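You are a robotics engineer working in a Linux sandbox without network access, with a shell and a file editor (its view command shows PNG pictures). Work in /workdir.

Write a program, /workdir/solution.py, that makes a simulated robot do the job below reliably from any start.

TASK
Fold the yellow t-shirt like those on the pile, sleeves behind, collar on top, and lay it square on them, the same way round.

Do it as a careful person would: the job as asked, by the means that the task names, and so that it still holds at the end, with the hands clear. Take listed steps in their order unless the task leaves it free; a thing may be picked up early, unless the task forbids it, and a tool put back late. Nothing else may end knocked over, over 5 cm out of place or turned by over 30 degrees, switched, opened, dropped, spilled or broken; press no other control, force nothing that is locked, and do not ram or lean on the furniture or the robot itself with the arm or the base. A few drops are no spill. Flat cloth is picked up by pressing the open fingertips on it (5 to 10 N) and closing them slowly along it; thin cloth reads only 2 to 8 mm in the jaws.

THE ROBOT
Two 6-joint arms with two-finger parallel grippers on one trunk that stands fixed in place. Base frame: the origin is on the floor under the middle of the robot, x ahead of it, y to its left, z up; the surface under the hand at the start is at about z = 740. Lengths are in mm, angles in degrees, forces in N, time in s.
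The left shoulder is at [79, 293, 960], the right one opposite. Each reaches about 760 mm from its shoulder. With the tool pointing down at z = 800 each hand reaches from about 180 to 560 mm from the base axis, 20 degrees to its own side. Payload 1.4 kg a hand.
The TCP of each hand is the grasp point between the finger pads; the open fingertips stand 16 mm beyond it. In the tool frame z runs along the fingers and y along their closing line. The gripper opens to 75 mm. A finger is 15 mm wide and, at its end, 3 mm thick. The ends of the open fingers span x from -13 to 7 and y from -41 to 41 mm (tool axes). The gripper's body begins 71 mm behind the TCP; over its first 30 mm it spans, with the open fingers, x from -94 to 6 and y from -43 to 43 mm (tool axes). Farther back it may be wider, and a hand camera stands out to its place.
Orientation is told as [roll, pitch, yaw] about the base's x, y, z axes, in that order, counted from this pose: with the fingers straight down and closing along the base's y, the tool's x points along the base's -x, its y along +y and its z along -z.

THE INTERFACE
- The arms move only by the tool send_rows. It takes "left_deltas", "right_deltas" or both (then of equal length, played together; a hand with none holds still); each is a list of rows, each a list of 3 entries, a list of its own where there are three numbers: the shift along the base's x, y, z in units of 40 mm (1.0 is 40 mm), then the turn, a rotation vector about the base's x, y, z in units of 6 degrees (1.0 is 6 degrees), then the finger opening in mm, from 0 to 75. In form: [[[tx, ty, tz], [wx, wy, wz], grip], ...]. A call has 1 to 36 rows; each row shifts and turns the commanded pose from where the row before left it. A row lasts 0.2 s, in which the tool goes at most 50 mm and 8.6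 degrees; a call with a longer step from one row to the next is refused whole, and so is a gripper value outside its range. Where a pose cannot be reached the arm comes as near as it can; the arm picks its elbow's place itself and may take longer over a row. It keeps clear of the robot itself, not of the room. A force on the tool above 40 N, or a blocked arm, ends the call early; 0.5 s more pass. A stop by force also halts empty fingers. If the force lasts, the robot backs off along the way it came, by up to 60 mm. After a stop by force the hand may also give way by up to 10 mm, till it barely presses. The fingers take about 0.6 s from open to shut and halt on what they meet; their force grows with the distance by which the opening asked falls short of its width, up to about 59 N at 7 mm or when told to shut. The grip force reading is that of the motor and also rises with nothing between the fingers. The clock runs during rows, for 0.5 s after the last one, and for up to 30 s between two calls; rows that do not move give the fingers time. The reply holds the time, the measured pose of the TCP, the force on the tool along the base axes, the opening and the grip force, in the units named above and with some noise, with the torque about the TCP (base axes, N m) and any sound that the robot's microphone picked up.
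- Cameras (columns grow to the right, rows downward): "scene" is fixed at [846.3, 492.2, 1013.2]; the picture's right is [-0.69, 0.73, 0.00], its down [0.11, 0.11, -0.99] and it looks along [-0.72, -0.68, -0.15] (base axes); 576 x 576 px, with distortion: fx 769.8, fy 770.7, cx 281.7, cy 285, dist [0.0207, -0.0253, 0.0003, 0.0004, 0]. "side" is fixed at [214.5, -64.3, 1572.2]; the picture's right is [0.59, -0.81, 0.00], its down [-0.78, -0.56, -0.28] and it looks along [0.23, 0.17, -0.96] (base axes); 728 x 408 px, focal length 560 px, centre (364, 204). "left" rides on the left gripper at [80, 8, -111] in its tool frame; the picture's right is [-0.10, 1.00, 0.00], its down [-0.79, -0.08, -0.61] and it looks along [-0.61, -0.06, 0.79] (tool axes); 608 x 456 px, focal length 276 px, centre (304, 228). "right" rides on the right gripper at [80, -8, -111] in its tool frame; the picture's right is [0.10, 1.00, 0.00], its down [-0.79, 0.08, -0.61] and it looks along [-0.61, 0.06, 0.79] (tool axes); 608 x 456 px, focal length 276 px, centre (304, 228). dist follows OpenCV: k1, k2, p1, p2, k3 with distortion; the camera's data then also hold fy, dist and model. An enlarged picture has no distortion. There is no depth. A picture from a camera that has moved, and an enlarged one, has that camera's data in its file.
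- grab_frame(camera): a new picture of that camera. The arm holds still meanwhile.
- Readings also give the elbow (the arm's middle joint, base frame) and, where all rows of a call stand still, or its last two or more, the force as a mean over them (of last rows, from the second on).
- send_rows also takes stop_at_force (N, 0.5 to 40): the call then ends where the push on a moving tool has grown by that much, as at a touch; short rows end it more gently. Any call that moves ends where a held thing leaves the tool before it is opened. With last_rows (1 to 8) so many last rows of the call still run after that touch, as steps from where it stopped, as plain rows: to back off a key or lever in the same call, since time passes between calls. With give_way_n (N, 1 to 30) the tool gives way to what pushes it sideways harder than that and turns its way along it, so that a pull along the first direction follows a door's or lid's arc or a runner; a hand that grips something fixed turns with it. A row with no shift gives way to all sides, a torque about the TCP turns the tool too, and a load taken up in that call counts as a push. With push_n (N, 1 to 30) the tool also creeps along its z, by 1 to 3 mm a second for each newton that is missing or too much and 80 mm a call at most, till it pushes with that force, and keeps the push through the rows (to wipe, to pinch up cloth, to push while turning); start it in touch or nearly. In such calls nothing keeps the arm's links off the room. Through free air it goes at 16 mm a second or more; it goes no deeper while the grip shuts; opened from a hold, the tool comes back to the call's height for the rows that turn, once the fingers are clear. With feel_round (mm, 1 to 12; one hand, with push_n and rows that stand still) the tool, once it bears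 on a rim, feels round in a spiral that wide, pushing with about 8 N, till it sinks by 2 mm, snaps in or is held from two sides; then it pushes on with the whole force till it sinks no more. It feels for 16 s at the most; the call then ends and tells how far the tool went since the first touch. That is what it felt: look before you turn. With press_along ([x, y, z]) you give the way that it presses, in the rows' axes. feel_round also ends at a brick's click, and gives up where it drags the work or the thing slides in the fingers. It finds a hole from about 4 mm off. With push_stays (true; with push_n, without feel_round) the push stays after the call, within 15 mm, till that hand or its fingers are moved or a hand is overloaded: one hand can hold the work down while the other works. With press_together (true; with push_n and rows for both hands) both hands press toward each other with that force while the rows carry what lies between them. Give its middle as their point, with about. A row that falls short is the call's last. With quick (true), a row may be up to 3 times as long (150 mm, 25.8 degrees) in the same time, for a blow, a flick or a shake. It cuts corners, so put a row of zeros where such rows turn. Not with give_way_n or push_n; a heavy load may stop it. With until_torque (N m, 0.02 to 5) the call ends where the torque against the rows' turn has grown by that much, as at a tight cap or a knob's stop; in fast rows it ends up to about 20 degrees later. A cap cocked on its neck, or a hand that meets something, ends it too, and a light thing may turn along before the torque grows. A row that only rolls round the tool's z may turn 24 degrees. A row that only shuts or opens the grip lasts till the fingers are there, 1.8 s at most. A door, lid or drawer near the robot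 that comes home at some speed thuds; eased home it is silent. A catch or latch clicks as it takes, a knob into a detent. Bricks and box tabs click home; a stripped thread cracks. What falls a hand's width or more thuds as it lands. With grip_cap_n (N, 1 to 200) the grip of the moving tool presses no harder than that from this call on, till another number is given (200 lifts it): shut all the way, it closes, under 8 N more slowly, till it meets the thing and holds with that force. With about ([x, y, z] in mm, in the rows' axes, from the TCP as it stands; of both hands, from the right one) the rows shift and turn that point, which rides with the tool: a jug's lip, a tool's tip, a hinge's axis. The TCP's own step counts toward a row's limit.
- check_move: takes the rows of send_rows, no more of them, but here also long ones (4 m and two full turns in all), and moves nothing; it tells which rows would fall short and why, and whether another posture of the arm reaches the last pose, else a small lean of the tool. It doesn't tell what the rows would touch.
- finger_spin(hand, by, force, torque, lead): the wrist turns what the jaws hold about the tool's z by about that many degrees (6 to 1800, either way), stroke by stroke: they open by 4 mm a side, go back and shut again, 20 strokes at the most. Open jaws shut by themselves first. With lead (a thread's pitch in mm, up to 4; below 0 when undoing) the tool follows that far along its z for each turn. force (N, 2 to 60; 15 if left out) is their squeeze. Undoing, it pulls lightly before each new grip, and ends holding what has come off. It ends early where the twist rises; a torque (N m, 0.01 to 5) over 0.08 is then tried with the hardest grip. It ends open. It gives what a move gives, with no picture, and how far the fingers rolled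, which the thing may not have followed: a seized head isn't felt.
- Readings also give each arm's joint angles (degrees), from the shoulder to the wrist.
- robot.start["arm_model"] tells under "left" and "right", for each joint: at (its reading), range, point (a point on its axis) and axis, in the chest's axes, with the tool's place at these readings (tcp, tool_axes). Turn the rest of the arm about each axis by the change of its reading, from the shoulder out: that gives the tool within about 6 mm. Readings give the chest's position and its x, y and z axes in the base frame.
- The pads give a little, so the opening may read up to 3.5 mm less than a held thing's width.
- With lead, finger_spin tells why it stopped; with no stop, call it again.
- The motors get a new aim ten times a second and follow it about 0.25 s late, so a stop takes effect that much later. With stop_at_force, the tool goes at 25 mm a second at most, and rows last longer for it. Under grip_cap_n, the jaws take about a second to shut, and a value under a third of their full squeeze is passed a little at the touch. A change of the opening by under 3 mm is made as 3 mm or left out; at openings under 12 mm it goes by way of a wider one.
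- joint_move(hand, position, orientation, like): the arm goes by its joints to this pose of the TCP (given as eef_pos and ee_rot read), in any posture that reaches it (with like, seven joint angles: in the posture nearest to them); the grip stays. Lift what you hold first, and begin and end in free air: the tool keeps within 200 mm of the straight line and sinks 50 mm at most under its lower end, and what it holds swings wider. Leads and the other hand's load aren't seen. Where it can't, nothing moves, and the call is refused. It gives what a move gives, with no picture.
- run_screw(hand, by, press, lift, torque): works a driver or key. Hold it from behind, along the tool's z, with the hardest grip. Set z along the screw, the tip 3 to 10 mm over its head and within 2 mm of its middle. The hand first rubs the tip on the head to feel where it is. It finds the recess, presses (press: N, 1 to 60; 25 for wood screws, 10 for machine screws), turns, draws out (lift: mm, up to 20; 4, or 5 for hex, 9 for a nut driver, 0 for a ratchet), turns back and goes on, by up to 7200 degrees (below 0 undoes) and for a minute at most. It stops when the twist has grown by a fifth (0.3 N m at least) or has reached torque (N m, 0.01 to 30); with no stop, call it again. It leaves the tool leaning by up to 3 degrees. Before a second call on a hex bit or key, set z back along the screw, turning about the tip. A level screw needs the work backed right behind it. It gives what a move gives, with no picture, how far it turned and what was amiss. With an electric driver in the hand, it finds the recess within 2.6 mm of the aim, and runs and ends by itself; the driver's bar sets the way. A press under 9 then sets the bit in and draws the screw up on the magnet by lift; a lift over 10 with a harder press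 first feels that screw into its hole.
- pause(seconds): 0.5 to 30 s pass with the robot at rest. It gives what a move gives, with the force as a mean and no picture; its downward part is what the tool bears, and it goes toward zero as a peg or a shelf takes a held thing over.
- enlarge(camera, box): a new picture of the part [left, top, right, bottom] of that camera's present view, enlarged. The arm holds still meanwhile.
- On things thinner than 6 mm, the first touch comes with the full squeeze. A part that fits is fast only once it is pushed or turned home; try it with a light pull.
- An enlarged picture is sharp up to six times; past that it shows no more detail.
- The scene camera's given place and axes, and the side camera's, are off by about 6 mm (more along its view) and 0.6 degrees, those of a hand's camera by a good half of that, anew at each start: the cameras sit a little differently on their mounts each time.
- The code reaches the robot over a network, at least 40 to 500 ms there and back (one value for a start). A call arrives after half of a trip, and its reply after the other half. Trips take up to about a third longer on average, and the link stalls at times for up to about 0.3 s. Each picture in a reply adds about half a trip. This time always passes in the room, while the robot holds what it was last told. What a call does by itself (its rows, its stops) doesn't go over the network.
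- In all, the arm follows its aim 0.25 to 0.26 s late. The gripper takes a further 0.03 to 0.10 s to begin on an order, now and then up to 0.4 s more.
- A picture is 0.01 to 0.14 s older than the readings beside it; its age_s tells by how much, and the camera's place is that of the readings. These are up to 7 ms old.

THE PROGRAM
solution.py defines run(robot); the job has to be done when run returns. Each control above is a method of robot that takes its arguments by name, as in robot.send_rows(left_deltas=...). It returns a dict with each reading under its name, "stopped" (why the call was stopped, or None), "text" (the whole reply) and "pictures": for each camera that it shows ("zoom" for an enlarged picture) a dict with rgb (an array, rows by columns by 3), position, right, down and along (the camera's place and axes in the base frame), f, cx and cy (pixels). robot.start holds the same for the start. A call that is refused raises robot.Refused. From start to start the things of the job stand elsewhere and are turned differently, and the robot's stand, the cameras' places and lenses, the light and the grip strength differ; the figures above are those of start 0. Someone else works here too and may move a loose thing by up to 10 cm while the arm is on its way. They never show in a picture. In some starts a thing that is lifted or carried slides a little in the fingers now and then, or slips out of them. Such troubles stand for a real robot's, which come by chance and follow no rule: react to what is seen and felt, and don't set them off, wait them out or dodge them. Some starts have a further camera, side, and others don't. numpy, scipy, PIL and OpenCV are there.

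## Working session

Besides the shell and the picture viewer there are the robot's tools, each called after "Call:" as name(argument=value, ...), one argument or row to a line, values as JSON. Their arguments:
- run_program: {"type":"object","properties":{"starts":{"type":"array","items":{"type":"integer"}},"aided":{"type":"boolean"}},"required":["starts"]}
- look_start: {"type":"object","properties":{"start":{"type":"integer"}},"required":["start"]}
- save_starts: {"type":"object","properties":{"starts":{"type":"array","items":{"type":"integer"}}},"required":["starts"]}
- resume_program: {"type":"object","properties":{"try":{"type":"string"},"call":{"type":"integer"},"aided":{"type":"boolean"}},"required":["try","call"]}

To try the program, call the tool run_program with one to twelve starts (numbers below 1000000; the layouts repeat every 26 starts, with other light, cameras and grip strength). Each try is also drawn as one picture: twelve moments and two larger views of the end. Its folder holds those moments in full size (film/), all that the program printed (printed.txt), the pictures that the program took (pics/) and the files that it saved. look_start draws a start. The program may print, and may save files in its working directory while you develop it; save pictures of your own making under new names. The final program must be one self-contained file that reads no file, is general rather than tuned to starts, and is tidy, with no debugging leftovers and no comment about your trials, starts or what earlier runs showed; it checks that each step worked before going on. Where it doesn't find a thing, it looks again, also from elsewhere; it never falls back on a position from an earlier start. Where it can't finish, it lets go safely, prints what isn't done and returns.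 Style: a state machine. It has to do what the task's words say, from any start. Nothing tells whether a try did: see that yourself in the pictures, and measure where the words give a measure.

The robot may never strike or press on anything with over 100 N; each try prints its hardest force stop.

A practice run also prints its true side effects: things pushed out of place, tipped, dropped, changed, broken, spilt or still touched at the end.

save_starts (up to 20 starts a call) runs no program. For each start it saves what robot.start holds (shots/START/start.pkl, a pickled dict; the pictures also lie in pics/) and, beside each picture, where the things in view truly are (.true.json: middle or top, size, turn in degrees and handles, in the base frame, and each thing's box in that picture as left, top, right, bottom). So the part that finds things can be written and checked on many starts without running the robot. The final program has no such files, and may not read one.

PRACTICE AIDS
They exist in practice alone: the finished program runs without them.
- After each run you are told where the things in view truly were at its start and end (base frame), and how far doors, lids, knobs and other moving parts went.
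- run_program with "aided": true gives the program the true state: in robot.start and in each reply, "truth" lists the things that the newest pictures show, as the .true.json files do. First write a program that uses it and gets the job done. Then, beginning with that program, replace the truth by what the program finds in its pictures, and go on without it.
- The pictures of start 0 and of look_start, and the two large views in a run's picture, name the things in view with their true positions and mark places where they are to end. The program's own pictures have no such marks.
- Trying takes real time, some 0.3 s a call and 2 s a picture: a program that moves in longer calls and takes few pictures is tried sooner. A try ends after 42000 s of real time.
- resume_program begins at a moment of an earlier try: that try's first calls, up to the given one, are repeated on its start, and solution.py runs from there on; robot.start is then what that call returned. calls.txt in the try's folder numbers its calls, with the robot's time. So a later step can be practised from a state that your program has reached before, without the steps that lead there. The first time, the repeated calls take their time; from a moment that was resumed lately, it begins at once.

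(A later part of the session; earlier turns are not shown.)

Call:
run_program(
  starts=[3074,3075,3076,3077,3078,3079,3080,3081,3082,3083,3084,3085],
)

```text
start 3074: the program ran to its end; ended at 371 s after 276 calls; force stops 0; side effects: none; picture: runs/090_start3074/film.png
truly, at the start (base frame, mm): yellow t-shirt middle [476.0, 107.0, 742.0], its own corners (two of the hem, then the upper outer ends) [[298.0, -116.0, 742.0], [208.0, 204.0, 742.0], [517.0, 381.0, 743.0], [655.0, -105.0, 743.0]], the middle of its top edge [671.0, 162.0, 742.0], 100% lying open; folded yellow t-shirt middle [319.0, -292.0, 792.0], turned -79.0 degrees; folded yellow t-shirt middle [325.0, -293.0, 771.0], turned -78.0 degrees; folded yellow t-shirt middle [329.0, -286.0, 750.0], turned -81.0 degrees
truly, at the end (base frame, mm): yellow t-shirt middle [307.0, -308.0, 816.0], its own corners (two of the hem, then the upper outer ends) [[404.0, -279.0, 814.0], [392.0, -304.0, 817.0], [311.0, -297.0, 812.0], [334.0, -349.0, 815.0]], the middle of its top edge [413.0, -287.0, 819.0], 26% lying open; folded yellow t-shirt middle [319.0, -292.0, 792.0], turned -79.0 degrees; folded yellow t-shirt middle [325.0, -293.0, 771.0], turned -78.0 degrees; folded yellow t-shirt middle [329.0, -286.0, 750.0], turned -81.0 degrees
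The shirt lies folded on the pile.

start 3075: the program ran to its end; ended at 502 s after 348 calls; force stops 0; side effects: none; picture: runs/090_start3075/film.png
truly, at the start (base frame, mm): yellow t-shirt middle [489.0, -36.0, 742.0], its own corners (two of the hem, then the upper outer ends) [[241.0, -177.0, 742.0], [276.0, 154.0, 742.0], [630.0, 203.0, 743.0], [577.0, -299.0, 743.0]], the middle of its top edge [691.0, -57.0, 742.0], 100% lying open; folded yellow t-shirt middle [344.0, -413.0, 792.0], turned -75.0 degrees; folded yellow t-shirt middle [351.0, -417.0, 771.0], turned -74.0 degrees; folded yellow t-shirt middle [355.0, -407.0, 750.0], turned -77.0 degrees
truly, at the end (base frame, mm): yellow t-shirt middle [329.0, -420.0, 818.0], its own corners (two of the hem, then the upper outer ends) [[406.0, -368.0, 806.0], [399.0, -415.0, 812.0], [344.0, -342.0, 814.0], [361.0, -462.0, 821.0]], the middle of its top edge [439.0, -391.0, 804.0], 26% lying open; folded yellow t-shirt middle [344.0, -413.0, 792.0], turned -75.0 degrees; folded yellow t-shirt middle [351.0, -417.0, 771.0], turned -74.0 degrees; folded yellow t-shirt middle [355.0, -407.0, 750.0], turned -77.0 degrees
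Trouble in lay_on: the jaws do not hold all layers of the shirt
Not done: the shirt on the pile is not folded to the size of the others.

start 3076: the program ran to its end; ended at 395 s after 274 calls; force stops 0; side effects: none; picture: runs/090_start3076/film.png
truly, at the start (base frame, mm): yellow t-shirt middle [476.0, 73.0, 742.0], its own corners (two of the hem, then the upper outer ends) [[313.0, -161.0, 742.0], [202.0, 153.0, 742.0], [500.0, 349.0, 743.0], [668.0, -127.0, 743.0]], the middle of its top edge [667.0, 141.0, 742.0], 100% lying open; folded yellow t-shirt middle [367.0, -401.0, 792.0], turned -103.0 degrees; folded yellow t-shirt middle [368.0, -414.0, 771.0], turned -102.0 degrees; folded yellow t-shirt middle [374.0, -408.0, 750.0], turned -105.0 degrees
truly, at the end (base frame, mm): yellow t-shirt middle [358.0, -403.0, 814.0], its own corners (two of the hem, then the upper outer ends) [[450.0, -410.0, 812.0], [433.0, -455.0, 815.0], [382.0, -367.0, 811.0], [374.0, -434.0, 817.0]], the middle of its top edge [464.0, -436.0, 804.0], 28% lying open; folded yellow t-shirt middle [367.0, -401.0, 792.0], turned -103.0 degrees; folded yellow t-shirt middle [368.0, -414.0, 771.0], turned -102.0 degrees; folded yellow t-shirt middle [374.0, -408.0, 750.0], turned -105.0 degrees
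The shirt lies folded on the pile.

start 3077: the program ran to its end; ended at 341 s after 302 calls; force stops 0; side effects: none; picture: runs/090_start3077/film.png
truly, at the start (base frame, mm): yellow t-shirt middle [453.0, 81.0, 742.0], its own corners (two of the hem, then the upper outer ends) [[289.0, -152.0, 742.0], [179.0, 163.0, 742.0], [479.0, 357.0, 743.0], [644.0, -120.0, 743.0]], the middle of its top edge [644.0, 148.0, 742.0], 100% lying open; folded yellow t-shirt middle [415.0, -348.0, 792.0], turned -107.0 degrees; folded yellow t-shirt middle [415.0, -359.0, 771.0], turned -106.0 degrees; folded yellow t-shirt middle [422.0, -353.0, 750.0], turned -108.0 degrees
truly, at the end (base frame, mm): yellow t-shirt middle [407.0, -349.0, 814.0], its own corners (two of the hem, then the upper outer ends) [[486.0, -363.0, 811.0], [473.0, -406.0, 812.0], [438.0, -320.0, 810.0], [415.0, -393.0, 815.0]], the middle of its top edge [511.0, -390.0, 804.0], 28% lying open; folded yellow t-shirt middle [415.0, -348.0, 792.0], turned -107.0 degrees; folded yellow t-shirt middle [415.0, -359.0, 771.0], turned -106.0 degrees; folded yellow t-shirt middle [422.0, -353.0, 750.0], turned -108.0 degrees
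The shirt lies folded on the pile.

start 3078: the program ran to its end; ended at 402 s after 350 calls; force stops 0; side effects: none; picture: runs/090_start3078/film.png
truly, at the start (base frame, mm): yellow t-shirt middle [490.0, 60.0, 742.0], its own corners (two of the hem, then the upper outer ends) [[323.0, -171.0, 742.0], [217.0, 145.0, 742.0], [519.0, 336.0, 743.0], [678.0, -143.0, 743.0]], the middle of its top edge [682.0, 124.0, 742.0], 100% lying open; folded yellow t-shirt middle [399.0, -399.0, 792.0], turned -95.0 degrees; folded yellow t-shirt middle [402.0, -410.0, 771.0], turned -94.0 degrees; folded yellow t-shirt middle [408.0, -406.0, 750.0], turned -97.0 degrees
truly, at the end (base frame, mm): yellow t-shirt middle [384.0, -396.0, 815.0], its own corners (two of the hem, then the upper outer ends) [[471.0, -384.0, 811.0], [461.0, -438.0, 812.0], [412.0, -407.0, 808.0], [387.0, -431.0, 817.0]], the middle of its top edge [500.0, -412.0, 804.0], 27% lying open; folded yellow t-shirt middle [399.0, -399.0, 792.0], turned -95.0 degrees; folded yellow t-shirt middle [402.0, -410.0, 771.0], turned -94.0 degrees; folded yellow t-shirt middle [408.0, -406.0, 750.0], turned -97.0 degrees
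Trouble in lay_on: the jaws do not hold all layers of the shirt
The shirt lies folded on the pile.

start 3079: the program ran to its end; ended at 396 s after 277 calls; force stops 0; side effects: none; picture: runs/090_start3079/film.png
truly, at the start (base frame, mm): yellow t-shirt middle [465.0, 112.0, 742.0], its own corners (two of the hem, then the upper outer ends) [[192.0, 28.0, 742.0], [298.0, 344.0, 742.0], [654.0, 315.0, 743.0], [493.0, -164.0, 743.0]], the middle of its top edge [657.0, 48.0, 742.0], 100% lying open; folded yellow t-shirt middle [384.0, -370.0, 792.0], turned -81.0 degrees; folded yellow t-shirt middle [390.0, -371.0, 771.0], turned -79.0 degrees; folded yellow t-shirt middle [395.0, -364.0, 750.0], turned -82.0 degrees
truly, at the end (base frame, mm): yellow t-shirt middle [377.0, -380.0, 815.0], its own corners (two of the hem, then the upper outer ends) [[468.0, -346.0, 811.0], [464.0, -387.0, 817.0], [395.0, -350.0, 811.0], [402.0, -414.0, 816.0]], the middle of its top edge [486.0, -366.0, 804.0], 27% lying open; folded yellow t-shirt middle [384.0, -370.0, 792.0], turned -81.0 degrees; folded yellow t-shirt middle [390.0, -371.0, 771.0], turned -79.0 degrees; folded yellow t-shirt middle [395.0, -364.0, 750.0], turned -82.0 degrees
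The shirt lies folded on the pile.

start 3080: the program ran to its end; ended at 302 s after 287 calls; force stops 0; side effects: none; picture: runs/090_start3080/film.png
truly, at the start (base frame, mm): yellow t-shirt middle [498.0, -28.0, 742.0], its own corners (two of the hem, then the upper outer ends) [[225.0, -112.0, 742.0], [331.0, 203.0, 742.0], [687.0, 175.0, 743.0], [527.0, -304.0, 743.0]], the middle of its top edge [690.0, -92.0, 742.0], 100% lying open; folded yellow t-shirt middle [357.0, -497.0, 792.0], turned -101.0 degrees; folded yellow t-shirt middle [358.0, -511.0, 771.0], turned -100.0 degrees; folded yellow t-shirt middle [365.0, -505.0, 750.0], turned -102.0 degrees
truly, at the end (base frame, mm): yellow t-shirt middle [293.0, -3.0, 752.0], its own corners (two of the hem, then the upper outer ends) [[247.0, -13.0, 750.0], [251.0, 7.0, 750.0], [252.0, -70.0, 750.0], [234.0, 54.0, 750.0]], the middle of its top edge [169.0, -1.0, 720.0], 29% lying open; folded yellow t-shirt middle [357.0, -497.0, 792.0], turned -101.0 degrees; folded yellow t-shirt middle [358.0, -511.0, 771.0], turned -100.0 degrees; folded yellow t-shirt middle [365.0, -505.0, 750.0], turned -102.0 degrees
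Trouble in line_up: right hand out of reach, approached as far as the arm can: row 2 (row 2: the arm would meet the robot's body; short by 5.0 mm and 0.0 degrees)
Trouble in line_up: right hand out of reach, approached as far as the arm can: row 2 (row 2: the arm would meet the robot's body; short by 8.0 mm and 0.0 degrees)
Trouble in line_up: right hand out of reach, approached as far as the arm can: row 2 (row 2: the arm would meet the robot's body; short by 9.0 mm and 0.0 degrees)
Trouble in line_up: right hand out of reach, approached as far as the arm can: row 2 (row 2: the arm would meet the robot's body; short by 10.0 mm and 0.0 degrees)
Not done: the folded shirt is not on the pile.

start 3081: the program ran to its end; ended at 349 s after 279 calls; force stops 0; side effects: none; picture: runs/090_start3081/film.png
truly, at the start (base frame, mm): yellow t-shirt middle [487.0, 62.0, 742.0], its own corners (two of the hem, then the upper outer ends) [[233.0, -67.0, 742.0], [284.0, 262.0, 742.0], [639.0, 294.0, 743.0], [562.0, -205.0, 743.0]], the middle of its top edge [687.0, 31.0, 742.0], 100% lying open; folded yellow t-shirt middle [371.0, -384.0, 792.0], turned -90.0 degrees; folded yellow t-shirt middle [378.0, -390.0, 771.0], turned -88.0 degrees; folded yellow t-shirt middle [381.0, -385.0, 750.0], turned -91.0 degrees
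truly, at the end (base frame, mm): yellow t-shirt middle [362.0, -388.0, 816.0], its own corners (two of the hem, then the upper outer ends) [[436.0, -362.0, 812.0], [439.0, -419.0, 808.0], [379.0, -364.0, 811.0], [389.0, -437.0, 820.0]], the middle of its top edge [473.0, -393.0, 804.0], 28% lying open; folded yellow t-shirt middle [371.0, -384.0, 792.0], turned -90.0 degrees; folded yellow t-shirt middle [378.0, -390.0, 771.0], turned -88.0 degrees; folded yellow t-shirt middle [381.0, -385.0, 750.0], turned -91.0 degrees
The shirt lies folded on the pile.

start 3082: the program ran to its end; ended at 408 s after 296 calls; force stops 0; side effects: none; picture: runs/090_start3082/film.png
truly, at the start (base frame, mm): yellow t-shirt middle [513.0, 156.0, 742.0], its own corners (two of the hem, then the upper outer ends) [[299.0, -33.0, 742.0], [266.0, 298.0, 742.0], [602.0, 418.0, 743.0], [652.0, -84.0, 743.0]], the middle of its top edge [715.0, 176.0, 742.0], 100% lying open; folded yellow t-shirt middle [519.0, -361.0, 792.0], turned -97.0 degrees; folded yellow t-shirt middle [522.0, -372.0, 771.0], turned -95.0 degrees; folded yellow t-shirt middle [528.0, -369.0, 750.0], turned -98.0 degrees
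truly, at the end (base frame, mm): yellow t-shirt middle [500.0, -370.0, 816.0], its own corners (two of the hem, then the upper outer ends) [[594.0, -363.0, 812.0], [576.0, -419.0, 820.0], [494.0, -355.0, 810.0], [506.0, -403.0, 823.0]], the middle of its top edge [606.0, -394.0, 804.0], 27% lying open; folded yellow t-shirt middle [519.0, -361.0, 792.0], turned -97.0 degrees; folded yellow t-shirt middle [522.0, -372.0, 771.0], turned -95.0 degrees; folded yellow t-shirt middle [528.0, -369.0, 750.0], turned -98.0 degrees
The shirt lies folded on the pile.

start 3083: the program ran to its end; ended at 439 s after 272 calls; force stops 0; side effects: none; picture: runs/090_start3083/film.png
truly, at the start (base frame, mm): yellow t-shirt middle [441.0, -20.0, 742.0], its own corners (two of the hem, then the upper outer ends) [[193.0, -161.0, 742.0], [228.0, 170.0, 742.0], [581.0, 219.0, 743.0], [529.0, -283.0, 743.0]], the middle of its top edge [643.0, -41.0, 742.0], 100% lying open; folded yellow t-shirt middle [388.0, -470.0, 792.0], turned -91.0 degrees; folded yellow t-shirt middle [393.0, -477.0, 771.0], turned -90.0 degrees; folded yellow t-shirt middle [397.0, -473.0, 750.0], turned -92.0 degrees
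truly, at the end (base frame, mm): yellow t-shirt middle [379.0, -482.0, 815.0], its own corners (two of the hem, then the upper outer ends) [[461.0, -466.0, 813.0], [455.0, -514.0, 814.0], [392.0, -444.0, 811.0], [406.0, -542.0, 822.0]], the middle of its top edge [493.0, -488.0, 804.0], 27% lying open; folded yellow t-shirt middle [388.0, -470.0, 792.0], turned -91.0 degrees; folded yellow t-shirt middle [393.0, -477.0, 771.0], turned -90.0 degrees; folded yellow t-shirt middle [397.0, -473.0, 750.0], turned -92.0 degrees
The shirt lies folded on the pile.

start 3084: the program ran to its end; ended at 434 s after 372 calls; force stops 0; side effects: none; picture: runs/090_start3084/film.png
truly, at the start (base frame, mm): yellow t-shirt middle [520.0, 83.0, 742.0], its own corners (two of the hem, then the upper outer ends) [[281.0, -73.0, 742.0], [297.0, 260.0, 742.0], [646.0, 329.0, 743.0], [623.0, -175.0, 743.0]], the middle of its top edge [723.0, 73.0, 742.0], 100% lying open; folded yellow t-shirt middle [421.0, -392.0, 792.0], turned -121.0 degrees; folded yellow t-shirt middle [418.0, -396.0, 771.0], turned -120.0 degrees; folded yellow t-shirt middle [426.0, -394.0, 750.0], turned -122.0 degrees
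truly, at the end (base frame, mm): yellow t-shirt middle [408.0, -383.0, 817.0], its own corners (two of the hem, then the upper outer ends) [[467.0, -398.0, 811.0], [437.0, -438.0, 814.0], [477.0, -361.0, 812.0], [404.0, -455.0, 825.0]], the middle of its top edge [498.0, -451.0, 804.0], 27% lying open; folded yellow t-shirt middle [421.0, -393.0, 792.0], turned -121.0 degrees; folded yellow t-shirt middle [418.0, -396.0, 771.0], turned -120.0 degrees; folded yellow t-shirt middle [426.0, -394.0, 750.0], turned -122.0 degrees
Trouble in lay_on: the jaws do not hold all layers of the shirt
The shirt lies folded on the pile.

start 3085: the program ran to its end; ended at 361 s after 303 calls; force stops 0; side effects: none; picture: runs/090_start3085/film.png
truly, at the start (base frame, mm): yellow t-shirt middle [503.0, 83.0, 742.0], its own corners (two of the hem, then the upper outer ends) [[287.0, -103.0, 742.0], [258.0, 229.0, 742.0], [596.0, 344.0, 743.0], [639.0, -159.0, 743.0]], the middle of its top edge [705.0, 100.0, 742.0], 100% lying open; folded yellow t-shirt middle [433.0, -355.0, 792.0], turned -112.0 degrees; folded yellow t-shirt middle [432.0, -362.0, 771.0], turned -111.0 degrees; folded yellow t-shirt middle [439.0, -357.0, 750.0], turned -114.0 degrees
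truly, at the end (base frame, mm): yellow t-shirt middle [418.0, -352.0, 817.0], its own corners (two of the hem, then the upper outer ends) [[500.0, -366.0, 813.0], [476.0, -400.0, 816.0], [459.0, -319.0, 811.0], [423.0, -408.0, 818.0]], the middle of its top edge [511.0, -404.0, 804.0], 26% lying open; folded yellow t-shirt middle [433.0, -355.0, 792.0], turned -112.0 degrees; folded yellow t-shirt middle [432.0, -362.0, 771.0], turned -111.0 degrees; folded yellow t-shirt middle [439.0, -357.0, 750.0], turned -114.0 degrees
The shirt lies folded on the pile.
```

Call:
save_starts(
  starts=[3074,3075,3076,3077,3078,3079,3080,3081,3082,3083,3084,3085],
)

```text
shots/3074: start.pkl, pics/000_scene.true.json, pics/000_right.true.json, pics/000_left.true.json, pics/000_side.true.json
shots/3075: start.pkl, pics/000_scene.true.json, pics/000_right.true.json, pics/000_left.true.json, pics/000_side.true.json
shots/3076: start.pkl, pics/000_scene.true.json, pics/000_right.true.json, pics/000_left.true.json, pics/000_side.true.json
shots/3077: start.pkl, pics/000_scene.true.json, pics/000_right.true.json, pics/000_left.true.json, pics/000_side.true.json
shots/3078: start.pkl, pics/000_scene.true.json, pics/000_right.true.json, pics/000_left.true.json, pics/000_side.true.json
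shots/3079: start.pkl, pics/000_scene.true.json, pics/000_right.true.json, pics/000_left.true.json, pics/000_side.true.json
shots/3080: start.pkl, pics/000_scene.true.json, pics/000_right.true.json, pics/000_left.true.json, pics/000_side.true.json
shots/3081: start.pkl, pics/000_scene.true.json, pics/000_right.true.json, pics/000_left.true.json, pics/000_side.true.json
shots/3082: start.pkl, pics/000_scene.true.json, pics/000_right.true.json, pics/000_left.true.json, pics/000_side.true.json
shots/3083: start.pkl, pics/000_scene.true.json, pics/000_right.true.json, pics/000_left.true.json, pics/000_side.true.json
shots/3084: start.pkl, pics/000_scene.true.json, pics/000_right.true.json, pics/000_left.true.json, pics/000_side.true.json
shots/3085: start.pkl, pics/000_scene.true.json, pics/000_right.true.json, pics/000_left.true.json, pics/000_side.true.json
```

```bash
cd /workdir && ls src && wc -l src/* && cat dev/build.sh && cat dev/final3.py
```

```text
a_motion.py
b_vision.py
c_skills.py
d_job.py
  415 src/a_motion.py
  366 src/b_vision.py
  437 src/c_skills.py
  291 src/d_job.py
 1509 total
#!/bin/bash
# usage: build.sh [variant files]  -> /workdir/solution.py ; without arguments the clean program
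cd /workdir
if [ $# -gt 0 ]; then cat src/[a-y]_*.py dev/hook.py "$@" > ${TARGET:-solution.py}; else cat src/[a-y]_*.py > ${TARGET:-solution.py}; fi
python3 -m py_compile ${TARGET:-solution.py}
"""final3.py RUN...: clean runs; outline before the draw-on and at the end, with a sheet (needs shots/START)"""
import sys; sys.path.insert(0,'/workdir/dev')
from final import *
def job3(d):
    P,pairs,get=setup(d); E,B,K=get(P[-4:]),get(P[-9:-5]),get(P[-13:-9]); n=d.split('start')[1]
    near=find_pile(E); mark=find_print(B,np.r_[near[:2],802]); pile=measure_folded(B,mark,mark[2]-5); f=Frame(*pile.middle()[:2],pile.frame.angle)
    pk=measure_folded(K,np.r_[pile.frame.point(pile.length/2,STAGE)[:2],764],PACKAGE,pile.frame.angle); g=Frame(*pk.middle()[:2],pk.frame.angle)
    us,b=profile(K,g,752); _,e=profile(E,f,mark[2]+12); m=np.abs(us)<100
    im=above(E,f,mark[2]+18,1.0,135,125)
    cv2.rectangle(im,(125-93,135-110),(125+93,135+110),(0,0,255),1)
    return [int(n),np.nanmax(b[:,m],1).sum(),*np.nanmax(e[:,m],1),*ends(E,f,mark[2]+10)],[label(above(K,g,758,1.0,135,108),n),im]
if __name__=='__main__':
    D=[d for r in sys.argv[1:] for d in dirs(r) if 'is not' not in open(d+'/printed.txt').read().split('\n')[-2]]
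    R=Pool(2).map(job3,D); A=np.array([r[0] for r in R]); A=np.c_[A,A[:,2]+A[:,3],A[:,4]+A[:,5]]
    fmt='%s before %.0f | R%.0f L%.0f N%.0f F%.0f | end %.0fx%.0f'
    for a in A: print(fmt%(int(a[0]),*a[1:]))
    print(fmt%('mean',*A[:,1:].mean(0)),'(pile R93 L92 N110 F109, 186x219)'); print(fmt%('sd  ',*A[:,1:].std(0)))
    ims=[i for r in R for i in r[1]]; cv2.imwrite('/workdir/dev/v.jpg',grid([ims[k:k+6] for k in range(0,len(ims),6)]),[cv2.IMWRITE_JPEG_QUALITY,88])
```

```bash
cd /workdir && cat src/d_job.py && cat src/c_skills.py
```

```text
# ---------------------------------------------------------------- the job

TWIRL_REACH = 440.0                             # an upright hand turns freely within this radius
STAGE = 355.0                                   # the folded shirt waits this far beside the pile
FLAT_HEM, STRIP_HEM = 287.0, 248.0              # how far ahead the hem lies for folding the sides and the collar
TAPER = np.array([-12.0, -2.0])                 # a folded side against the pile's edge, at the hem and at the sleeve
DROOP = 12.0                                    # the length that is lost where the collar sinks over the hem
NEAT = 25.0                                     # how far size and edges may be from those of the pile
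MOST_VISITS, MOST_TROUBLES = 14, 4              # of one state


class Job:
    """The state machine. Each state looks or acts and returns the next one; None ends the job."""

    def __init__(self, robot):
        self.rig = Rig(robot)
        self.visits, self.troubles = Counter(), Counter()
        self.frame = self.pattern = None        # the shirt while it lies open
        self.pile = self.top = self.arm = None  # the pile, the print on its top and the arm next to it
        self.sides = []                         # the sides that are still to be folded in
        self.strip = self.package = None        # the shirt with its sides in, and fully folded
        self.middle = self.angle = None         # where the folded shirt is expected
        self.miss = np.inf                      # how far it was from its place beside the pile, in tolerances
        self.views = []
        self.undone = "the shirt is not folded"

    def run(self):
        state = self.find_shirt
        while state is not None:
            name = state.__name__
            self.visits[name] += 1
            try:
                if self.visits[name] > MOST_VISITS:
                    raise Trouble("it does not get better")
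                state = state()
            except Exception as trouble:       # also a refused call, or a measure with nothing to go on
                print(f"Trouble in {name}: {trouble}")
                self.troubles[name] += 1
                self.rig.withdraw()
                state = self.second_look(state) if self.troubles[name] < MOST_TROUBLES else None
        print(f"Not done: {self.undone}." if self.undone else "The shirt lies folded on the pile.")

    def second_look(self, state):
        """The state to go on with after trouble: the one that looks at what the troubled one works on."""
        return {self.centre_shirt: self.check_flat, self.fold_side: self.check_side, self.draw_in: self.check_strip,
                self.fold_collar: self.check_strip, self.line_up: self.check_package,
                self.lay_on: self.draw_back}.get(state, state)

    def find_shirt(self):
        """Find the open shirt, and calibrate the arms and their cameras on its outline."""
        rig, wider = self.rig, 35 * self.troubles["find_shirt"]
        self.views = look(rig, *[mirrored(rig, (x, y + wider, z), yaw, pitch) for x, y, z, yaw, pitch in (
            (330, 165, 975, 0, 0), (400, 210, 955, -75, 0), (500, 170, 915, -30, -10),
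            (330, 150, 885, 30, 0), (270, 150, 865, 0, 0))])
        balance(self.views)
        frame, likeness = match_pattern(Plan(self.views))
        if likeness < 0.55:
            raise Trouble("no open shirt is in sight")
        self.frame, self.pattern, share = fit_shirt(self.views, frame, PATTERN, True)
        for arm in rig.arms:
            arm.goal = arm.pose().but(grip=0)
        if share < 0.6:
            raise Trouble("the shirt's outline does not show")
        return self.find_pile if self.pile is None else self.centre_shirt

    def find_pile(self):
        """Find the pile in the views so far, or else by looking outward on both sides."""
        again = self.troubles["find_pile"]
        near = None if again else find_pile(self.views)
        if near is None:
            self.views = look(self.rig, *[
                {arm: vantage(arm, np.array([x, arm.side * y, TABLE + 60]), arm.side * (yaw - 30 * again), 330)
                 for arm in self.rig.arms} for x, y, yaw in ((450, 400, 0), (400, 580, 45), (560, 560, 45))])
            near = find_pile(self.views)
        if near is None:
            raise Trouble("no pile is in sight")
        self.arm = self.rig.left if near[1] > 0 else self.rig.right
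        self.measure_pile(near)
        self.sides = [self.arm.side, -self.arm.side]
        self.rig.travel({self.arm: self.rig.rest(self.arm)})
        return self.centre_shirt

    def measure_pile(self, near):
        views = look_round(self.rig, self.arm, np.r_[near[:2], TABLE + 62])
        mark = find_print(views, np.r_[near[:2], TABLE + 62])
        if mark is None:
            raise Trouble("the top of the pile does not show")
        pile = measure_folded(views, mark, mark[2] - 5)
        if pile.likeness < 0:
            raise Trouble("the collar on the pile does not show")
        self.pile, self.top = pile, mark

    def room(self, frame):
        """How much farther than needed the pile is from a flat shirt and from the fingers that pinch it."""
        pile, flip = self.pile, (1, self.arm.side)

        def distance(points):
            offset = pile.frame.local(frame.point(*(points * flip).T)) - (pile.length / 2 - 8, 0)
            return np.linalg.norm(np.maximum(np.abs(offset) - (pile.length / 2, pile.width / 2), 0), axis=1).min()
        return min(distance(np.array([HEM_CORNER, SLEEVE_END])) - 30, distance(outline_samples(self.pattern)[0]) - 8)

    def centre_shirt(self):
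        """Slide the shirt to where both hands reach its sides, with its sleeve clear of the pile."""
        away = -self.arm.side
        places = [Frame(FLAT_HEM, away * y, away * angle) for y, angle in ((8, 0), (16, 0), (18, 2), (20, 4), (22, 6))]
        wanted = next((frame for frame in places if self.room(frame) > 6), places[-1])
        along, across = np.abs(wanted.local(self.frame.origin))
        there = along < 15 and across < 22 and abs(wrap(self.frame.angle - wanted.angle)) < 4.5
        if there and self.room(self.frame) > min(self.room(wanted) - 10, 0) or self.visits["centre_shirt"] > 3:
            return self.fold_side
        slide(self.rig, self.frame, wanted, hold_pairs(self.frame, wanted))
        self.frame = wanted
        return self.check_flat

    def check_flat(self):
        """See where the open shirt has got to."""
        views = look_across(self.rig, self.frame.point(220, 0))
        self.frame, _, share = fit_shirt(views, match_pattern(Plan(views))[0], self.pattern, False)
        return self.centre_shirt if share > 0.5 else self.find_shirt

    def fold_lines(self, side):
        """The fold's distances from the middle at the hem and at the sleeve, for the width of the pile.

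        The hem is made narrower, so that the shoulders will cover it; both spread a little as the shirt is moved."""
        half = self.pile.width / 2 + TAPER
        if side != self.arm.side:
            patch = Patch(self.views, self.frame, (200, 0))
            folded = [np.median(np.abs(patch.sides(*zone)[:, 1 if side > 0 else 2])) for zone in ((15, 90), (290, 370))]
            half -= 0.5 * np.clip(folded - half, -20, 20)
        return half + (-3, 17 if side == self.arm.side else 19)

    def fold_side(self):
        """Fold the next side in, with its sleeve, onto the shirt's back."""
        side, layer = self.sides[0], 2 - len(self.sides)
        fold_side(self.rig, self.frame, side, HEM_CORNER, SLEEVE_END, self.fold_lines(side), layer, self.pattern)
        return self.check_side

    def check_side(self):
        """Look at the side in hand: fold it again if it is flat, tuck in what sticks out, or go on."""
        side, layer = self.sides[0], 2 - len(self.sides)
        self.views = look_across(self.rig, self.frame.point(220, 0))
        frame, _, share = fit_shirt(self.views, self.frame, self.pattern, False)
        if share > 0.3:
            self.frame = frame
        elif layer == 0:
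            return self.find_shirt
        u, right, left = Patch(self.views, self.frame, (200, 0)).sides(8, 420).T
        out = left if side > 0 else -right
        if out[u < 60].max(initial=0) > PATTERN[0, 1] - 12 and out.max() > PATTERN[3, 1] - 25:
            return self.fold_side
        loose = []
        for zone in (u < 150, u > 200):
            farthest = out[zone].max(initial=0)
            places = u[zone & (out > farthest - 8)]
            loose.append((places[len(places) // 4], farthest + 3) if farthest > self.pile.width / 2 + 32 else None)
        if any(loose) and self.visits["tuck", side] < 2:
            self.visits["tuck", side] += 1
            fold_side(self.rig, self.frame, side, *loose, self.fold_lines(side), 1)
            return self.check_side
        self.sides.pop(0)
        if self.sides:
            return self.fold_side
        self.strip = Folded(self.views, self.frame.point(220, 0), self.frame.angle, CLOTH, 300)
        return self.draw_in

    def draw_in(self):
        """Draw the strip nearer, so that the hands reach its shoulders."""
        frame = self.strip.frame
        hem, collar = frame.origin[1], frame.point(self.strip.length, 0)[1]
        if abs(collar) < 22 and abs(frame.angle) < 3.5:
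            wanted, holds = Frame(STRIP_HEM, np.clip(hem, -15, 15), frame.angle), [(60, 60), (60, -60)]
        else:
            wanted, holds = Frame(STRIP_HEM, 0, 0), [(320, 0), (60, 0)][::1 if collar > 0 else -1]
        slide(self.rig, frame, wanted, [np.array(holds)])
        self.frame = wanted
        return self.check_strip

    def check_strip(self):
        """Measure the strip; if its collar is already folded over, go on to that."""
        self.views = look_across(self.rig, self.frame.point(220, 0))
        if Patch(self.views, self.frame, (220, 0)).ends(-np.inf, np.inf)[:, 2].max() > 1.3 * self.pile.length:
            self.strip = Folded(self.views, self.frame.point(220, 0), self.frame.angle, CLOTH, 300)
            if self.strip.length > 1.5 * self.pile.length:
                self.frame = self.strip.frame
                return self.fold_collar
        self.middle, self.angle = self.frame.point(self.pile.length / 2 - 15, 0), self.frame.angle + 180
        return self.check_package

    def fold_collar(self):
        """Fold the strip to the length of the pile, with its layers flush on the side by which it will be taken."""
        fold_collar(self.rig, self.strip, self.pile.length + DROOP, self.arm.side)
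        self.middle, self.angle = self.frame.point(self.pile.length / 2 - 15, 0), self.frame.angle + 180
        return self.check_package

    def check_package(self):
        """Measure the folded shirt; if it is still a strip, go back to that."""
        middle = np.r_[self.middle[:2], PACKAGE + 12]
        views = look_round(self.rig, self.arm, middle)
        self.package = package = measure_folded(views, middle, PACKAGE, self.angle)
        if package.length > 1.5 * self.pile.length:
            return self.check_strip
        mark = find_print(views, np.r_[package.middle()[:2], PACKAGE + 12])
        if mark is not None:                    # a collar that has curled back falls open when the shirt is lifted
            beyond_print = self.pile.length - self.pile.frame.local(self.top)[0] - DROOP / 2
            package.length = max(package.length, package.frame.local(mark)[0] + beyond_print)
        self.middle, self.angle = package.middle(), package.frame.angle
        self.undone = "the folded shirt is not on the pile"
        return self.line_up

    def stage(self):
        """The place beside the pile from which the folded shirt is drawn onto it."""
        place = self.pile.frame.point(self.pile.length / 2, -self.arm.side * STAGE)
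        too_far = np.clip(np.linalg.norm((place - self.arm.points[0])[:2]) - 520, 0, 50)
        return place + (max(305 - place[0], 0) - too_far) * self.pile.frame.u

    def line_up(self):
        """Turn the folded shirt the same way round as the pile and bring it beside it."""
        arm, place = self.arm, self.stage()
        spin = wrap(self.pile.frame.angle - self.angle)
        along, across = np.abs(self.pile.frame.local(place) - self.pile.frame.local(self.middle))
        miss = max(abs(spin) / 9, along / 25, across / 28)
        before, self.miss = self.miss, np.inf
        if miss < 1 + 0.5 * max(self.visits["line_up"] - self.troubles["line_up"] - 3, 0):
            return self.check_pile
        if miss > 3 and abs(miss - before) < 0.05 * miss:
            raise Trouble("the shirt does not follow the fingers")
        if abs(spin) > 30:
            offset = (place - arm.points[0]) * (1, 1, 0)
            place = place - offset * max(1 - TWIRL_REACH / np.linalg.norm(offset), 0)
            swing = bearing(offset) - bearing(self.middle - arm.points[0])
            spin = swing + wrap(spin - swing)
        shove(self.rig, arm, self.package.patch, self.middle, place, spin, self.troubles["line_up"])
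        self.middle, self.angle, self.miss = place, self.pile.frame.angle, miss
        return self.check_package

    def check_pile(self):
        """Make sure that the pile is still where it was."""
        before = self.pile
        self.measure_pile(before.middle())
        shift = np.linalg.norm(self.pile.middle() - before.middle())
        spin = wrap(self.pile.frame.angle - before.frame.angle)
        return self.check_package if shift > 12 or abs(spin) > 5 else self.lay_on

    def lay_on(self):
        """Lay the folded shirt on the pile."""
        draw_onto(self.rig, self.arm, self.package, self.pile, self.top[2], self.troubles["lay_on"])
        return self.inspect

    def draw_back(self):
        """Find a shirt that has not got onto the pile, and draw it clear by the side that lies on the table."""
        pile, away = self.pile, -self.arm.side
        between = pile.length / 2, away * (STAGE - 80)
        views = look_round(self.rig, self.arm, pile.frame.point(*between, PACKAGE + 12))
        beside = sorted((away * (pile.width / 2 + 25), away * (STAGE + 200)))
        patch = Patch(views, pile.frame, between, PACKAGE, ((-100, pile.length + 100), beside))
        u, right, left = np.median(patch.sides(-np.inf, np.inf), 0)
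        middle = (left if away > 0 else right) - away * self.package.width / 2
        if abs(middle) < STAGE - 60:
            hold = away * (self.package.width / 2 - 55)
            start, end = pile.frame.point(u, middle + hold), pile.frame.point(u, away * STAGE + hold)
            shove(self.rig, self.arm, patch, start, end, 0)
            middle = away * STAGE
        self.middle = pile.frame.point(u, middle)
        return self.check_package

    def inspect(self):
        """See that the shirt lies on top, with its print over that of the pile and its edges on the pile's."""
        pile, middle = self.pile, np.r_[self.pile.middle()[:2], self.top[2] + 22]
< truncated lines 271-459 >
...ip(tips, arm.leans(tips, yaws))]
    rig.travel({arm: path[0].but(85 * UP, grip=0)})
    confirm(rig, [arm], patch)
    rig.follow({arm: [arm.goal.but(grip=75)]})
    press_along(rig, {arm: path}, 3 + attempt)


def closing_line(pose, toward):
    """The direction along the jaws' closing line that points most nearly the given way."""
    return pose.axes[:, 1] * np.sign(pose.axes[:, 1] @ toward)


def astride(arm, edge, inward):
    """Open jaws across a flat edge: one finger bears on the table just outside it, the other on the cloth."""
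    opening = 33
    tip = edge + heading(inward) * opening / 2
    axes = arm.leans([tip - 8 * UP, tip + 30 * UP] * 2, wrap(2 * (inward - 90)) / 2, -6)[1]
    return Pose(tip, turn(heading(inward + 90), -2.5) @ axes, opening)


def pinch(rig, grips):
    """Pinch up cloth, for {arm: (pose, inward)}: the inner finger stays and the outer one closes on it."""
    for _ in range(3):
        touch(rig, {arm: pose for arm, (pose, _) in grips.items()}, 6)
        rig.follow({arm: [arm.goal.but(shut / 2 * closing_line(pose, heading(inward)), grip=pose.grip - shut)
                          for shut in pose.grip * np.arange(1, 9) / 8] for arm, (pose, inward) in grips.items()})
        grips = {arm: (pose.but((-3 if arm.holds() else 9) * heading(inward)), inward)
                 for arm, (pose, inward) in grips.items() if arm.gap < BOTH_PLIES}
        if not grips:
            return
        rig.follow({arm: [arm.goal.but(height * UP, grip=pose.grip, press=0) for height in (3, 6, 15, 22)]
                    for arm, (pose, _) in grips.items()})
    raise Trouble("the fingers do not get hold of the cloth")


def letting_go(pose, toward, wipe):
    """Open the jaws in a direction, wipe the pinched curl flat that way, and draw the hand back."""
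    line = closing_line(pose, toward)
    path = [pose.but(k / 2 * line * (1, 1, 0) + abs(k / 2 * line[2]) * UP, grip=k, press=0) for k in (12, 18, 24)]
    level = line * (1, 1, 0) / np.linalg.norm(line[:2])
    path += [path[-1].but(t * wipe * level) for t in (0.2, 0.4, 0.6, 0.8, 1.0)]
    return path + [path[-1].but(k * (0.6 * UP - 0.5 * pose.axes[:, 2])) for k in (10, 28, 50)]


def carry_over(rig, paths, toward, steps=slice(None)):
    """Carry pinched cloth along the paths, or these steps of them. If a hand loses it, the other lays it back."""
    try:
        rig.follow({arm: path[steps] for arm, path in paths.items()})
    except Trouble:
        reached = [np.argmin([np.linalg.norm(pose.tip - arm.goal.tip) for pose in path])
                   for arm, path in paths.items() if arm.holds()]
        if reached:
            rig.follow({arm: [pose.but(8 * UP) for pose in path[min(reached)::-1]] for arm, path in paths.items()})
            rig.carry({arm: letting_go(arm.goal, -toward, 20) for arm in paths})
        raise


def take_side(rig, arm, frame, side, edge, pattern):
    """Pinch the shirt's side at edge, a (u, distance from the middle). Gives the frame as this hand finds it.

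    With a pattern, the shirt is flat here and the hand's camera checks its place from close by."""
    point, other = frame.point(edge[0], side * edge[1], CLOTH), rig.other(arm)
    aside = {} if other.holds() else {other: Pose((400, other.side * 330, 900), attitude(), 0)}
    slants = frame.angle - side * np.array([59, 52, 44, 34, 24])
    for inward in slants:
        pose = astride(arm, point, inward)
        if (pose.tip + pose.axes @ CAMERA)[0] > FRONT or inward == slants[-1]:
            rig.travel({arm: pose.but(55 * UP, grip=0), **aside})
            if rig.allows({arm: [pose, pose.but(-5 * UP - 6 * frame.u, press=6)]}):
                break
    shift = np.zeros(3)
    if pattern is not None:
        found, _, share = fit_shirt(shoot(rig, [arm]), frame, pattern, False)
        if share > 0.08:
            shift = found.point(edge[0], side * edge[1], CLOTH) - point
        elif not other.holds():
            raise Trouble("the shirt does not seem to be where it was")
    pinch(rig, {arm: (pose.but(shift), inward)})
    return Frame(*(frame.origin + shift)[:2], frame.angle)


def flap_path(arm, frame, side, line, yaw, rolls, height, haste):
    """The arc on which a hand lays the cloth that it holds over a line, given as a distance from the middle.

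    With haste above 1 the hand turns to its last yaw early, which keeps it farther from the other hand."""
    u, v = frame.local(arm.goal.tip) * (1, side)
    flap, shares = max(v - line, 15), ease(16)
    along, up = np.cos(np.pi * shares), np.sin(np.pi * shares)
    across = v + flap * (along - 1 - 0.15 * up) + 22 * shares        # with slack for the round of the fold
    heights = arm.goal.tip[2] + (0.8 * flap + 8) * up + height * shares
    tips = [frame.point(u, side * offset, z) for offset, z in zip(across, heights)]
    first = bearing(turn(frame.u, -side * rolls[0]) @ arm.goal.axes[:, 1]) - 90
    axes = arm.leans(tips, first + np.minimum(haste * shares, 1) * wrap(frame.angle - side * yaw - first))
    return arm.within_reach([Pose(tip, turn(frame.u, side * np.interp(t, (0, 1), rolls)) @ tool, 0)
                             for t, tip, tool in zip(shares, tips, axes)])


def fold_side(rig, frame, side, hem, sleeve, lines, layer, pattern=None):
    """Fold one side in, by its hem, its sleeve or both; lines are the fold's distances from the middle there."""
    across, beside = (rig.right, rig.left) if side > 0 else (rig.left, rig.right)
    flaps = {}
    if hem is not None:
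        found = take_side(rig, across, frame, side, hem, pattern)
        rig.go({across: across.goal.but(3 * UP, press=0, axes=turn(frame.u, side * HEM_ROLLS[0]) @ across.goal.axes)})
        if not across.holds():
            raise Trouble("the hem has slipped from the fingers")
        flaps[across] = found, side, lines[0], 10, HEM_ROLLS, 5
    if sleeve is not None:
        found = take_side(rig, beside, frame, side, sleeve, pattern)
        flaps[beside] = found, side, lines[1], 30, (0, 0), 16 + 8 * layer
    for haste in (1, 1.6, 2.6):
        paths = {arm: flap_path(arm, *flap, haste) for arm, flap in flaps.items()}
        if rig.allows({arm: [pose.but((arm is across) * 8 * frame.u) for pose in path] for arm, path in paths.items()}):
            break
    carry_over(rig, paths, -side * frame.v)
    rig.carry({arm: letting_go(arm.goal, -side * frame.v, 38 if arm is beside else 0) for arm in paths})
    rig.carry(rig.route({arm: arm.goal.but(arm.side * 70 * frame.v + 20 * UP) for arm in paths}))


def collar_path(arm, held, strip, length, pull, sideways, lean, roll):
    """The way of a hand that holds a shoulder: up, over and down at a slant, so that the strip rolls over itself.

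    Once the fold has formed, the last steps go farther by the pull, which takes the slack out of the upper half."""
    frame, path = strip.frame, []
    first, v = frame.local(held.tip)
    last = Pose(0, turn(frame.v, -roll) @ attitude(0, -lean, frame.angle - arm.side * 80), 0)
    foot = strip.length - 2 * length + 39 - roll - lean        # where the falling leg would meet the table
    half = (first - foot) / 2
    for t, pulled in zip(ease(ARC_STEPS), np.interp(range(ARC_STEPS), (ARC_LOOK - 1, ARC_STEPS - 1), (0, pull))):
        u = first + t * (foot + 26 - first)
        height = np.hypot(half, 60) - np.hypot(u - foot - half, 60)
        tip = frame.point(u - pulled, v + arm.side * min(8 * t, 2) + t * sideways, held.tip[2] + height)
        path.append(Pose(tip, held.toward(last, t).axes, 0))
    return arm.within_reach(path)


def collar_paths(rig, held, strip, *shape):
    """The ways of both hands, leaning so that they keep clear of each other and of the robot."""
    frame, lean, roll = strip.frame, 27, 8
    for _ in range(6):
        paths = {arm: collar_path(arm, pose, strip, *shape, lean, roll) for arm, pose in held.items()}
        wholes = {arm: path + letting_go(path[-1], -frame.u, COLLAR_WIPE) for arm, path in paths.items()}
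        hindrance = rig.hindrance({arm: [pose.but(-3 * arm.side * frame.v) for pose in wholes[arm]] for arm in held})
        if not hindrance:
            break
        lean, roll = (lean + 4, roll) if "other arm" in hindrance else (lean, roll - 4)
    return paths


def take_shoulders(rig, strip, right, left):
    """Pinch the strip by its two far corners, next to its right and left edge."""
    frame, grips = strip.frame, {}
    for arm, v in ((rig.left, left - 12), (rig.right, right + 12)):
        edge = frame.point(np.median(strip.patch.ends(v - 7, v + 7)[:, 2]), v, CLOTH)
        inward = frame.angle - arm.side * 135
        grips[arm] = astride(arm, edge - 5 * heading(inward), inward), inward
    rig.travel({arm: pose.but(45 * UP, grip=0) for arm, (pose, _) in grips.items()})
    confirm(rig, rig.arms, strip.patch)
    rig.follow({arm: [arm.goal.but(grip=pose.grip)] for arm, (pose, _) in grips.items()})
    pinch(rig, grips)


def fold_collar(rig, strip, length, side):
    """Lay the shoulders on the hem, their spare width to one side, so that the shirt ends as long as asked.

    Before they come down, the hands look where the fold has formed, and so how much slack there is to take out."""
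    frame, zones = strip.frame, ((15, 70), (strip.length - 65, strip.length - 35))
    hem, shoulders = (np.median(strip.patch.sides(*zone)[:, 1:], 0) for zone in zones)
    sideways = np.mean(hem - shoulders) + side * np.clip((np.ptp(shoulders) - np.ptp(hem)) / 2, 3, 7)
    take_shoulders(rig, strip, *shoulders)
    held, wanted = {arm: arm.goal for arm in rig.arms}, length - ROLL_ON
    carry_over(rig, collar_paths(rig, held, strip, wanted, TAUT, sideways), -frame.u, slice(ARC_LOOK))
    formed = strip.length - BEND - lower_length(shoot(rig, rig.arms), frame)
    pull = TAUT + 2 * np.clip(formed - wanted, 0, 8)
    carry_over(rig, collar_paths(rig, held, strip, wanted, pull, sideways), -frame.u, slice(ARC_LOOK, None))
    for share in (1, 0.6, 0.2):                 # of the stroke, as the robot's body leaves room
        paths = {arm: arm.within_reach(letting_go(arm.goal, -frame.u, share * COLLAR_WIPE)) for arm in rig.arms}
        if rig.allows(paths):
            break
    rig.follow(paths)


def leaning(arm, frame, tip, pitch, lean):
    """A pose at the tip that leans across the frame toward the other arm, and how much of that lean is out of reach."""
    for lack in range(0, 61, 3):
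        pose = Pose(tip, turn(frame.u, arm.side * (lack - lean)) @ attitude(0, -pitch, frame.angle), 0)
        if arm.solve(pose, arm.zero, margin=6) is not None:
            break
    return pose, lack


def lower_finger(pose):
    return pose.tip - pose.grip / 2 * closing_line(pose, UP)


def skim(rig, arm, way, length):
    """From a touch of the table, move the lower fingertip along it, so lightly that it does not stick."""
    start = lower_finger(arm.pose())
    rig.follow({arm: [arm.goal.but((arm.pose().tip[2] + 1 - arm.goal.tip[2]) * UP, press=0)]})
    for done, aim in zip((0, 0.3, 0.55, 1, 1), (0.3, 0.55, 1, 1, 1)):
        moved = lower_finger(arm.pose()) - start
        stuck = moved @ way < done * length - 6
        if done == 1 and not stuck:
            break
        rise = 2.5 if stuck else np.clip(1 - moved[2], -4, 0)
        rig.go({arm: arm.goal.but((aim - done) * length * way + rise * UP)}, speed=5)


def scoop(rig, arm, pose, way, depth):
    """Slip the lower finger under the edge of a folded shirt and shut the jaws on it.

    The upper finger comes straight down, so that it does not shift the top layer against the others."""
    touch(rig, {arm: pose}, 2)
    if arm.pose().tip[2] > pose.tip[2] + 12:
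        raise Trouble("the finger does not get down beside the shirt")
    skim(rig, arm, way, BEFORE + depth)
    dive = JAWS / 2 * closing_line(pose, UP) * (1, 1, -1)
    rig.follow({arm: [arm.goal.but(t * (dive + 8 * t * UP), grip=(1 - t) * JAWS) for t in np.arange(1, 9) / 8]})


def put_back(rig, arm, pose, way):
    """Lay a scooped edge down again, open the jaws upward and draw the lower finger out."""
    rig.go({arm: pose.but(3 * UP)}, speed=10)
    rig.follow({arm: [arm.goal.but(k / 2 * closing_line(pose, UP), grip=k) for k in (14, 22, 30)]})
    rig.carry(rig.route({arm: arm.goal.but(15 * UP - 45 * way)}, speed=10))


def smooth_out(rig, arm, outward):
    """Open the jaws outward and stroke the edge that they held flat, with the inner finger."""
    def dip(pose):                              # of that finger's lowest corner, however the tool has to tip
        return pose.grip / 2 * closing_line(pose, outward)[2] + FINGER / 2 * abs(pose.axes[2, 0])
    line = closing_line(arm.goal, outward) * (1, 1, 0) + 0.25 * UP
    path = [arm.goal.but(k / 2 * line, grip=k) for k in (14, 22, 30)]
    path += [path[-1].but(t * (45 * outward - 5 * UP)) for t in np.arange(1, 7) / 6]
    path += [path[-1].but(k * (UP + 0.4 * outward)) for k in (8, 20, 38, 60)]
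    rig.carry({arm: [pose.but(dip(tipped) * UP) for pose, tipped in zip(path, arm.within_reach(path))]})


def draw_onto(rig, arm, package, pile, top, attempt):
    """Take the folded shirt by the side next to the pile, draw it up over the pile and lay it down.

    The shirt always trails at a slant: hanging, it would fall open, and flat, it would drag the pile along."""
    def stations(u, v, pitch):
        u += (pile.length - package.length) / 2
        return [leaning(arm, pile.frame, pile.frame.point(u, v - side * short, top + height), pitch, lean)
                for short, height, lean in ONTO_PILE]

    def near_edge(patch):
        return np.median(patch.sides(along - 15, along + 15)[:, 2 if side > 0 else 1])
    side, frame, along = arm.side, package.frame, BALANCE * package.length
    edge, way = near_edge(package.patch), -side * frame.v
    room = abs(pile.frame.local(frame.point(along, edge))[1]) - pile.width / 2 - BEFORE
    lean = min(58, np.degrees(np.arctan2(room, top - TABLE + 25)))
    for pitch in range(0, 41, 5):
        pose, lack = leaning(arm, frame, frame.point(along, edge, TABLE + 20), pitch, lean)
        if lack < 4 and max(lack for _, lack in stations(along + 8, side * 60, pitch)) < 10:
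            break
    beside = frame.point(along, edge + side * BEFORE, TABLE + 2)
    pose = Pose(beside + JAWS / 2 * closing_line(pose, UP), pose.axes, JAWS)
    rig.travel({arm: pose.but(70 * UP, grip=0)})
    if not abs(near_edge(Patch(confirm(rig, [arm], package.patch), frame, (along, 0), CLOTH)) - edge) < 20:
        doubt(rig, package.patch)
    scoop(rig, arm, pose, way, UNDER[attempt])
    shut, (u, v) = arm.goal, frame.local(arm.pose().tip)
    rig.carry(rig.route({arm: leaning(arm, frame, frame.point(u, v + side * 10, TABLE + 58), pitch, 48)[0]}, speed=10))
    if arm.gap < ALL_PLIES[attempt]:
        put_back(rig, arm, shut, way)
        raise Trouble("the jaws do not hold all layers of the shirt")
    rig.carry(rig.route(*[{arm: pose} for pose, _ in stations(u, v, pitch)], speed=16))
    smooth_out(rig, arm, side * pile.frame.v)
```

```bash
cd /workdir && python3 dev/final3.py 090
```

```text
3074 before 181 | R100 L94 N111 F107 | end 193x218
3076 before 190 | R102 L98 N105 F113 | end 199x218
3077 before 188 | R100 L98 N111 F119 | end 198x230
3078 before 185 | R96 L98 N111 F111 | end 195x222
3079 before 180 | R102 L94 N107 F113 | end 195x220
3081 before 185 | R100 L102 N113 F117 | end 201x230
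3082 before 188 | R102 L94 N113 F109 | end 196x222
3083 before 176 | R104 L92 N107 F119 | end 196x226
3084 before 187 | R96 L102 N115 F117 | end 198x232
3085 before 186 | R94 L98 N111 F109 | end 191x220
mean before 185 | R99 L97 N110 F113 | end 196x224 (pile R93 L92 N110 F109, 186x219)
sd   before 4 | R3 L3 N3 F4 | end 3x5
```

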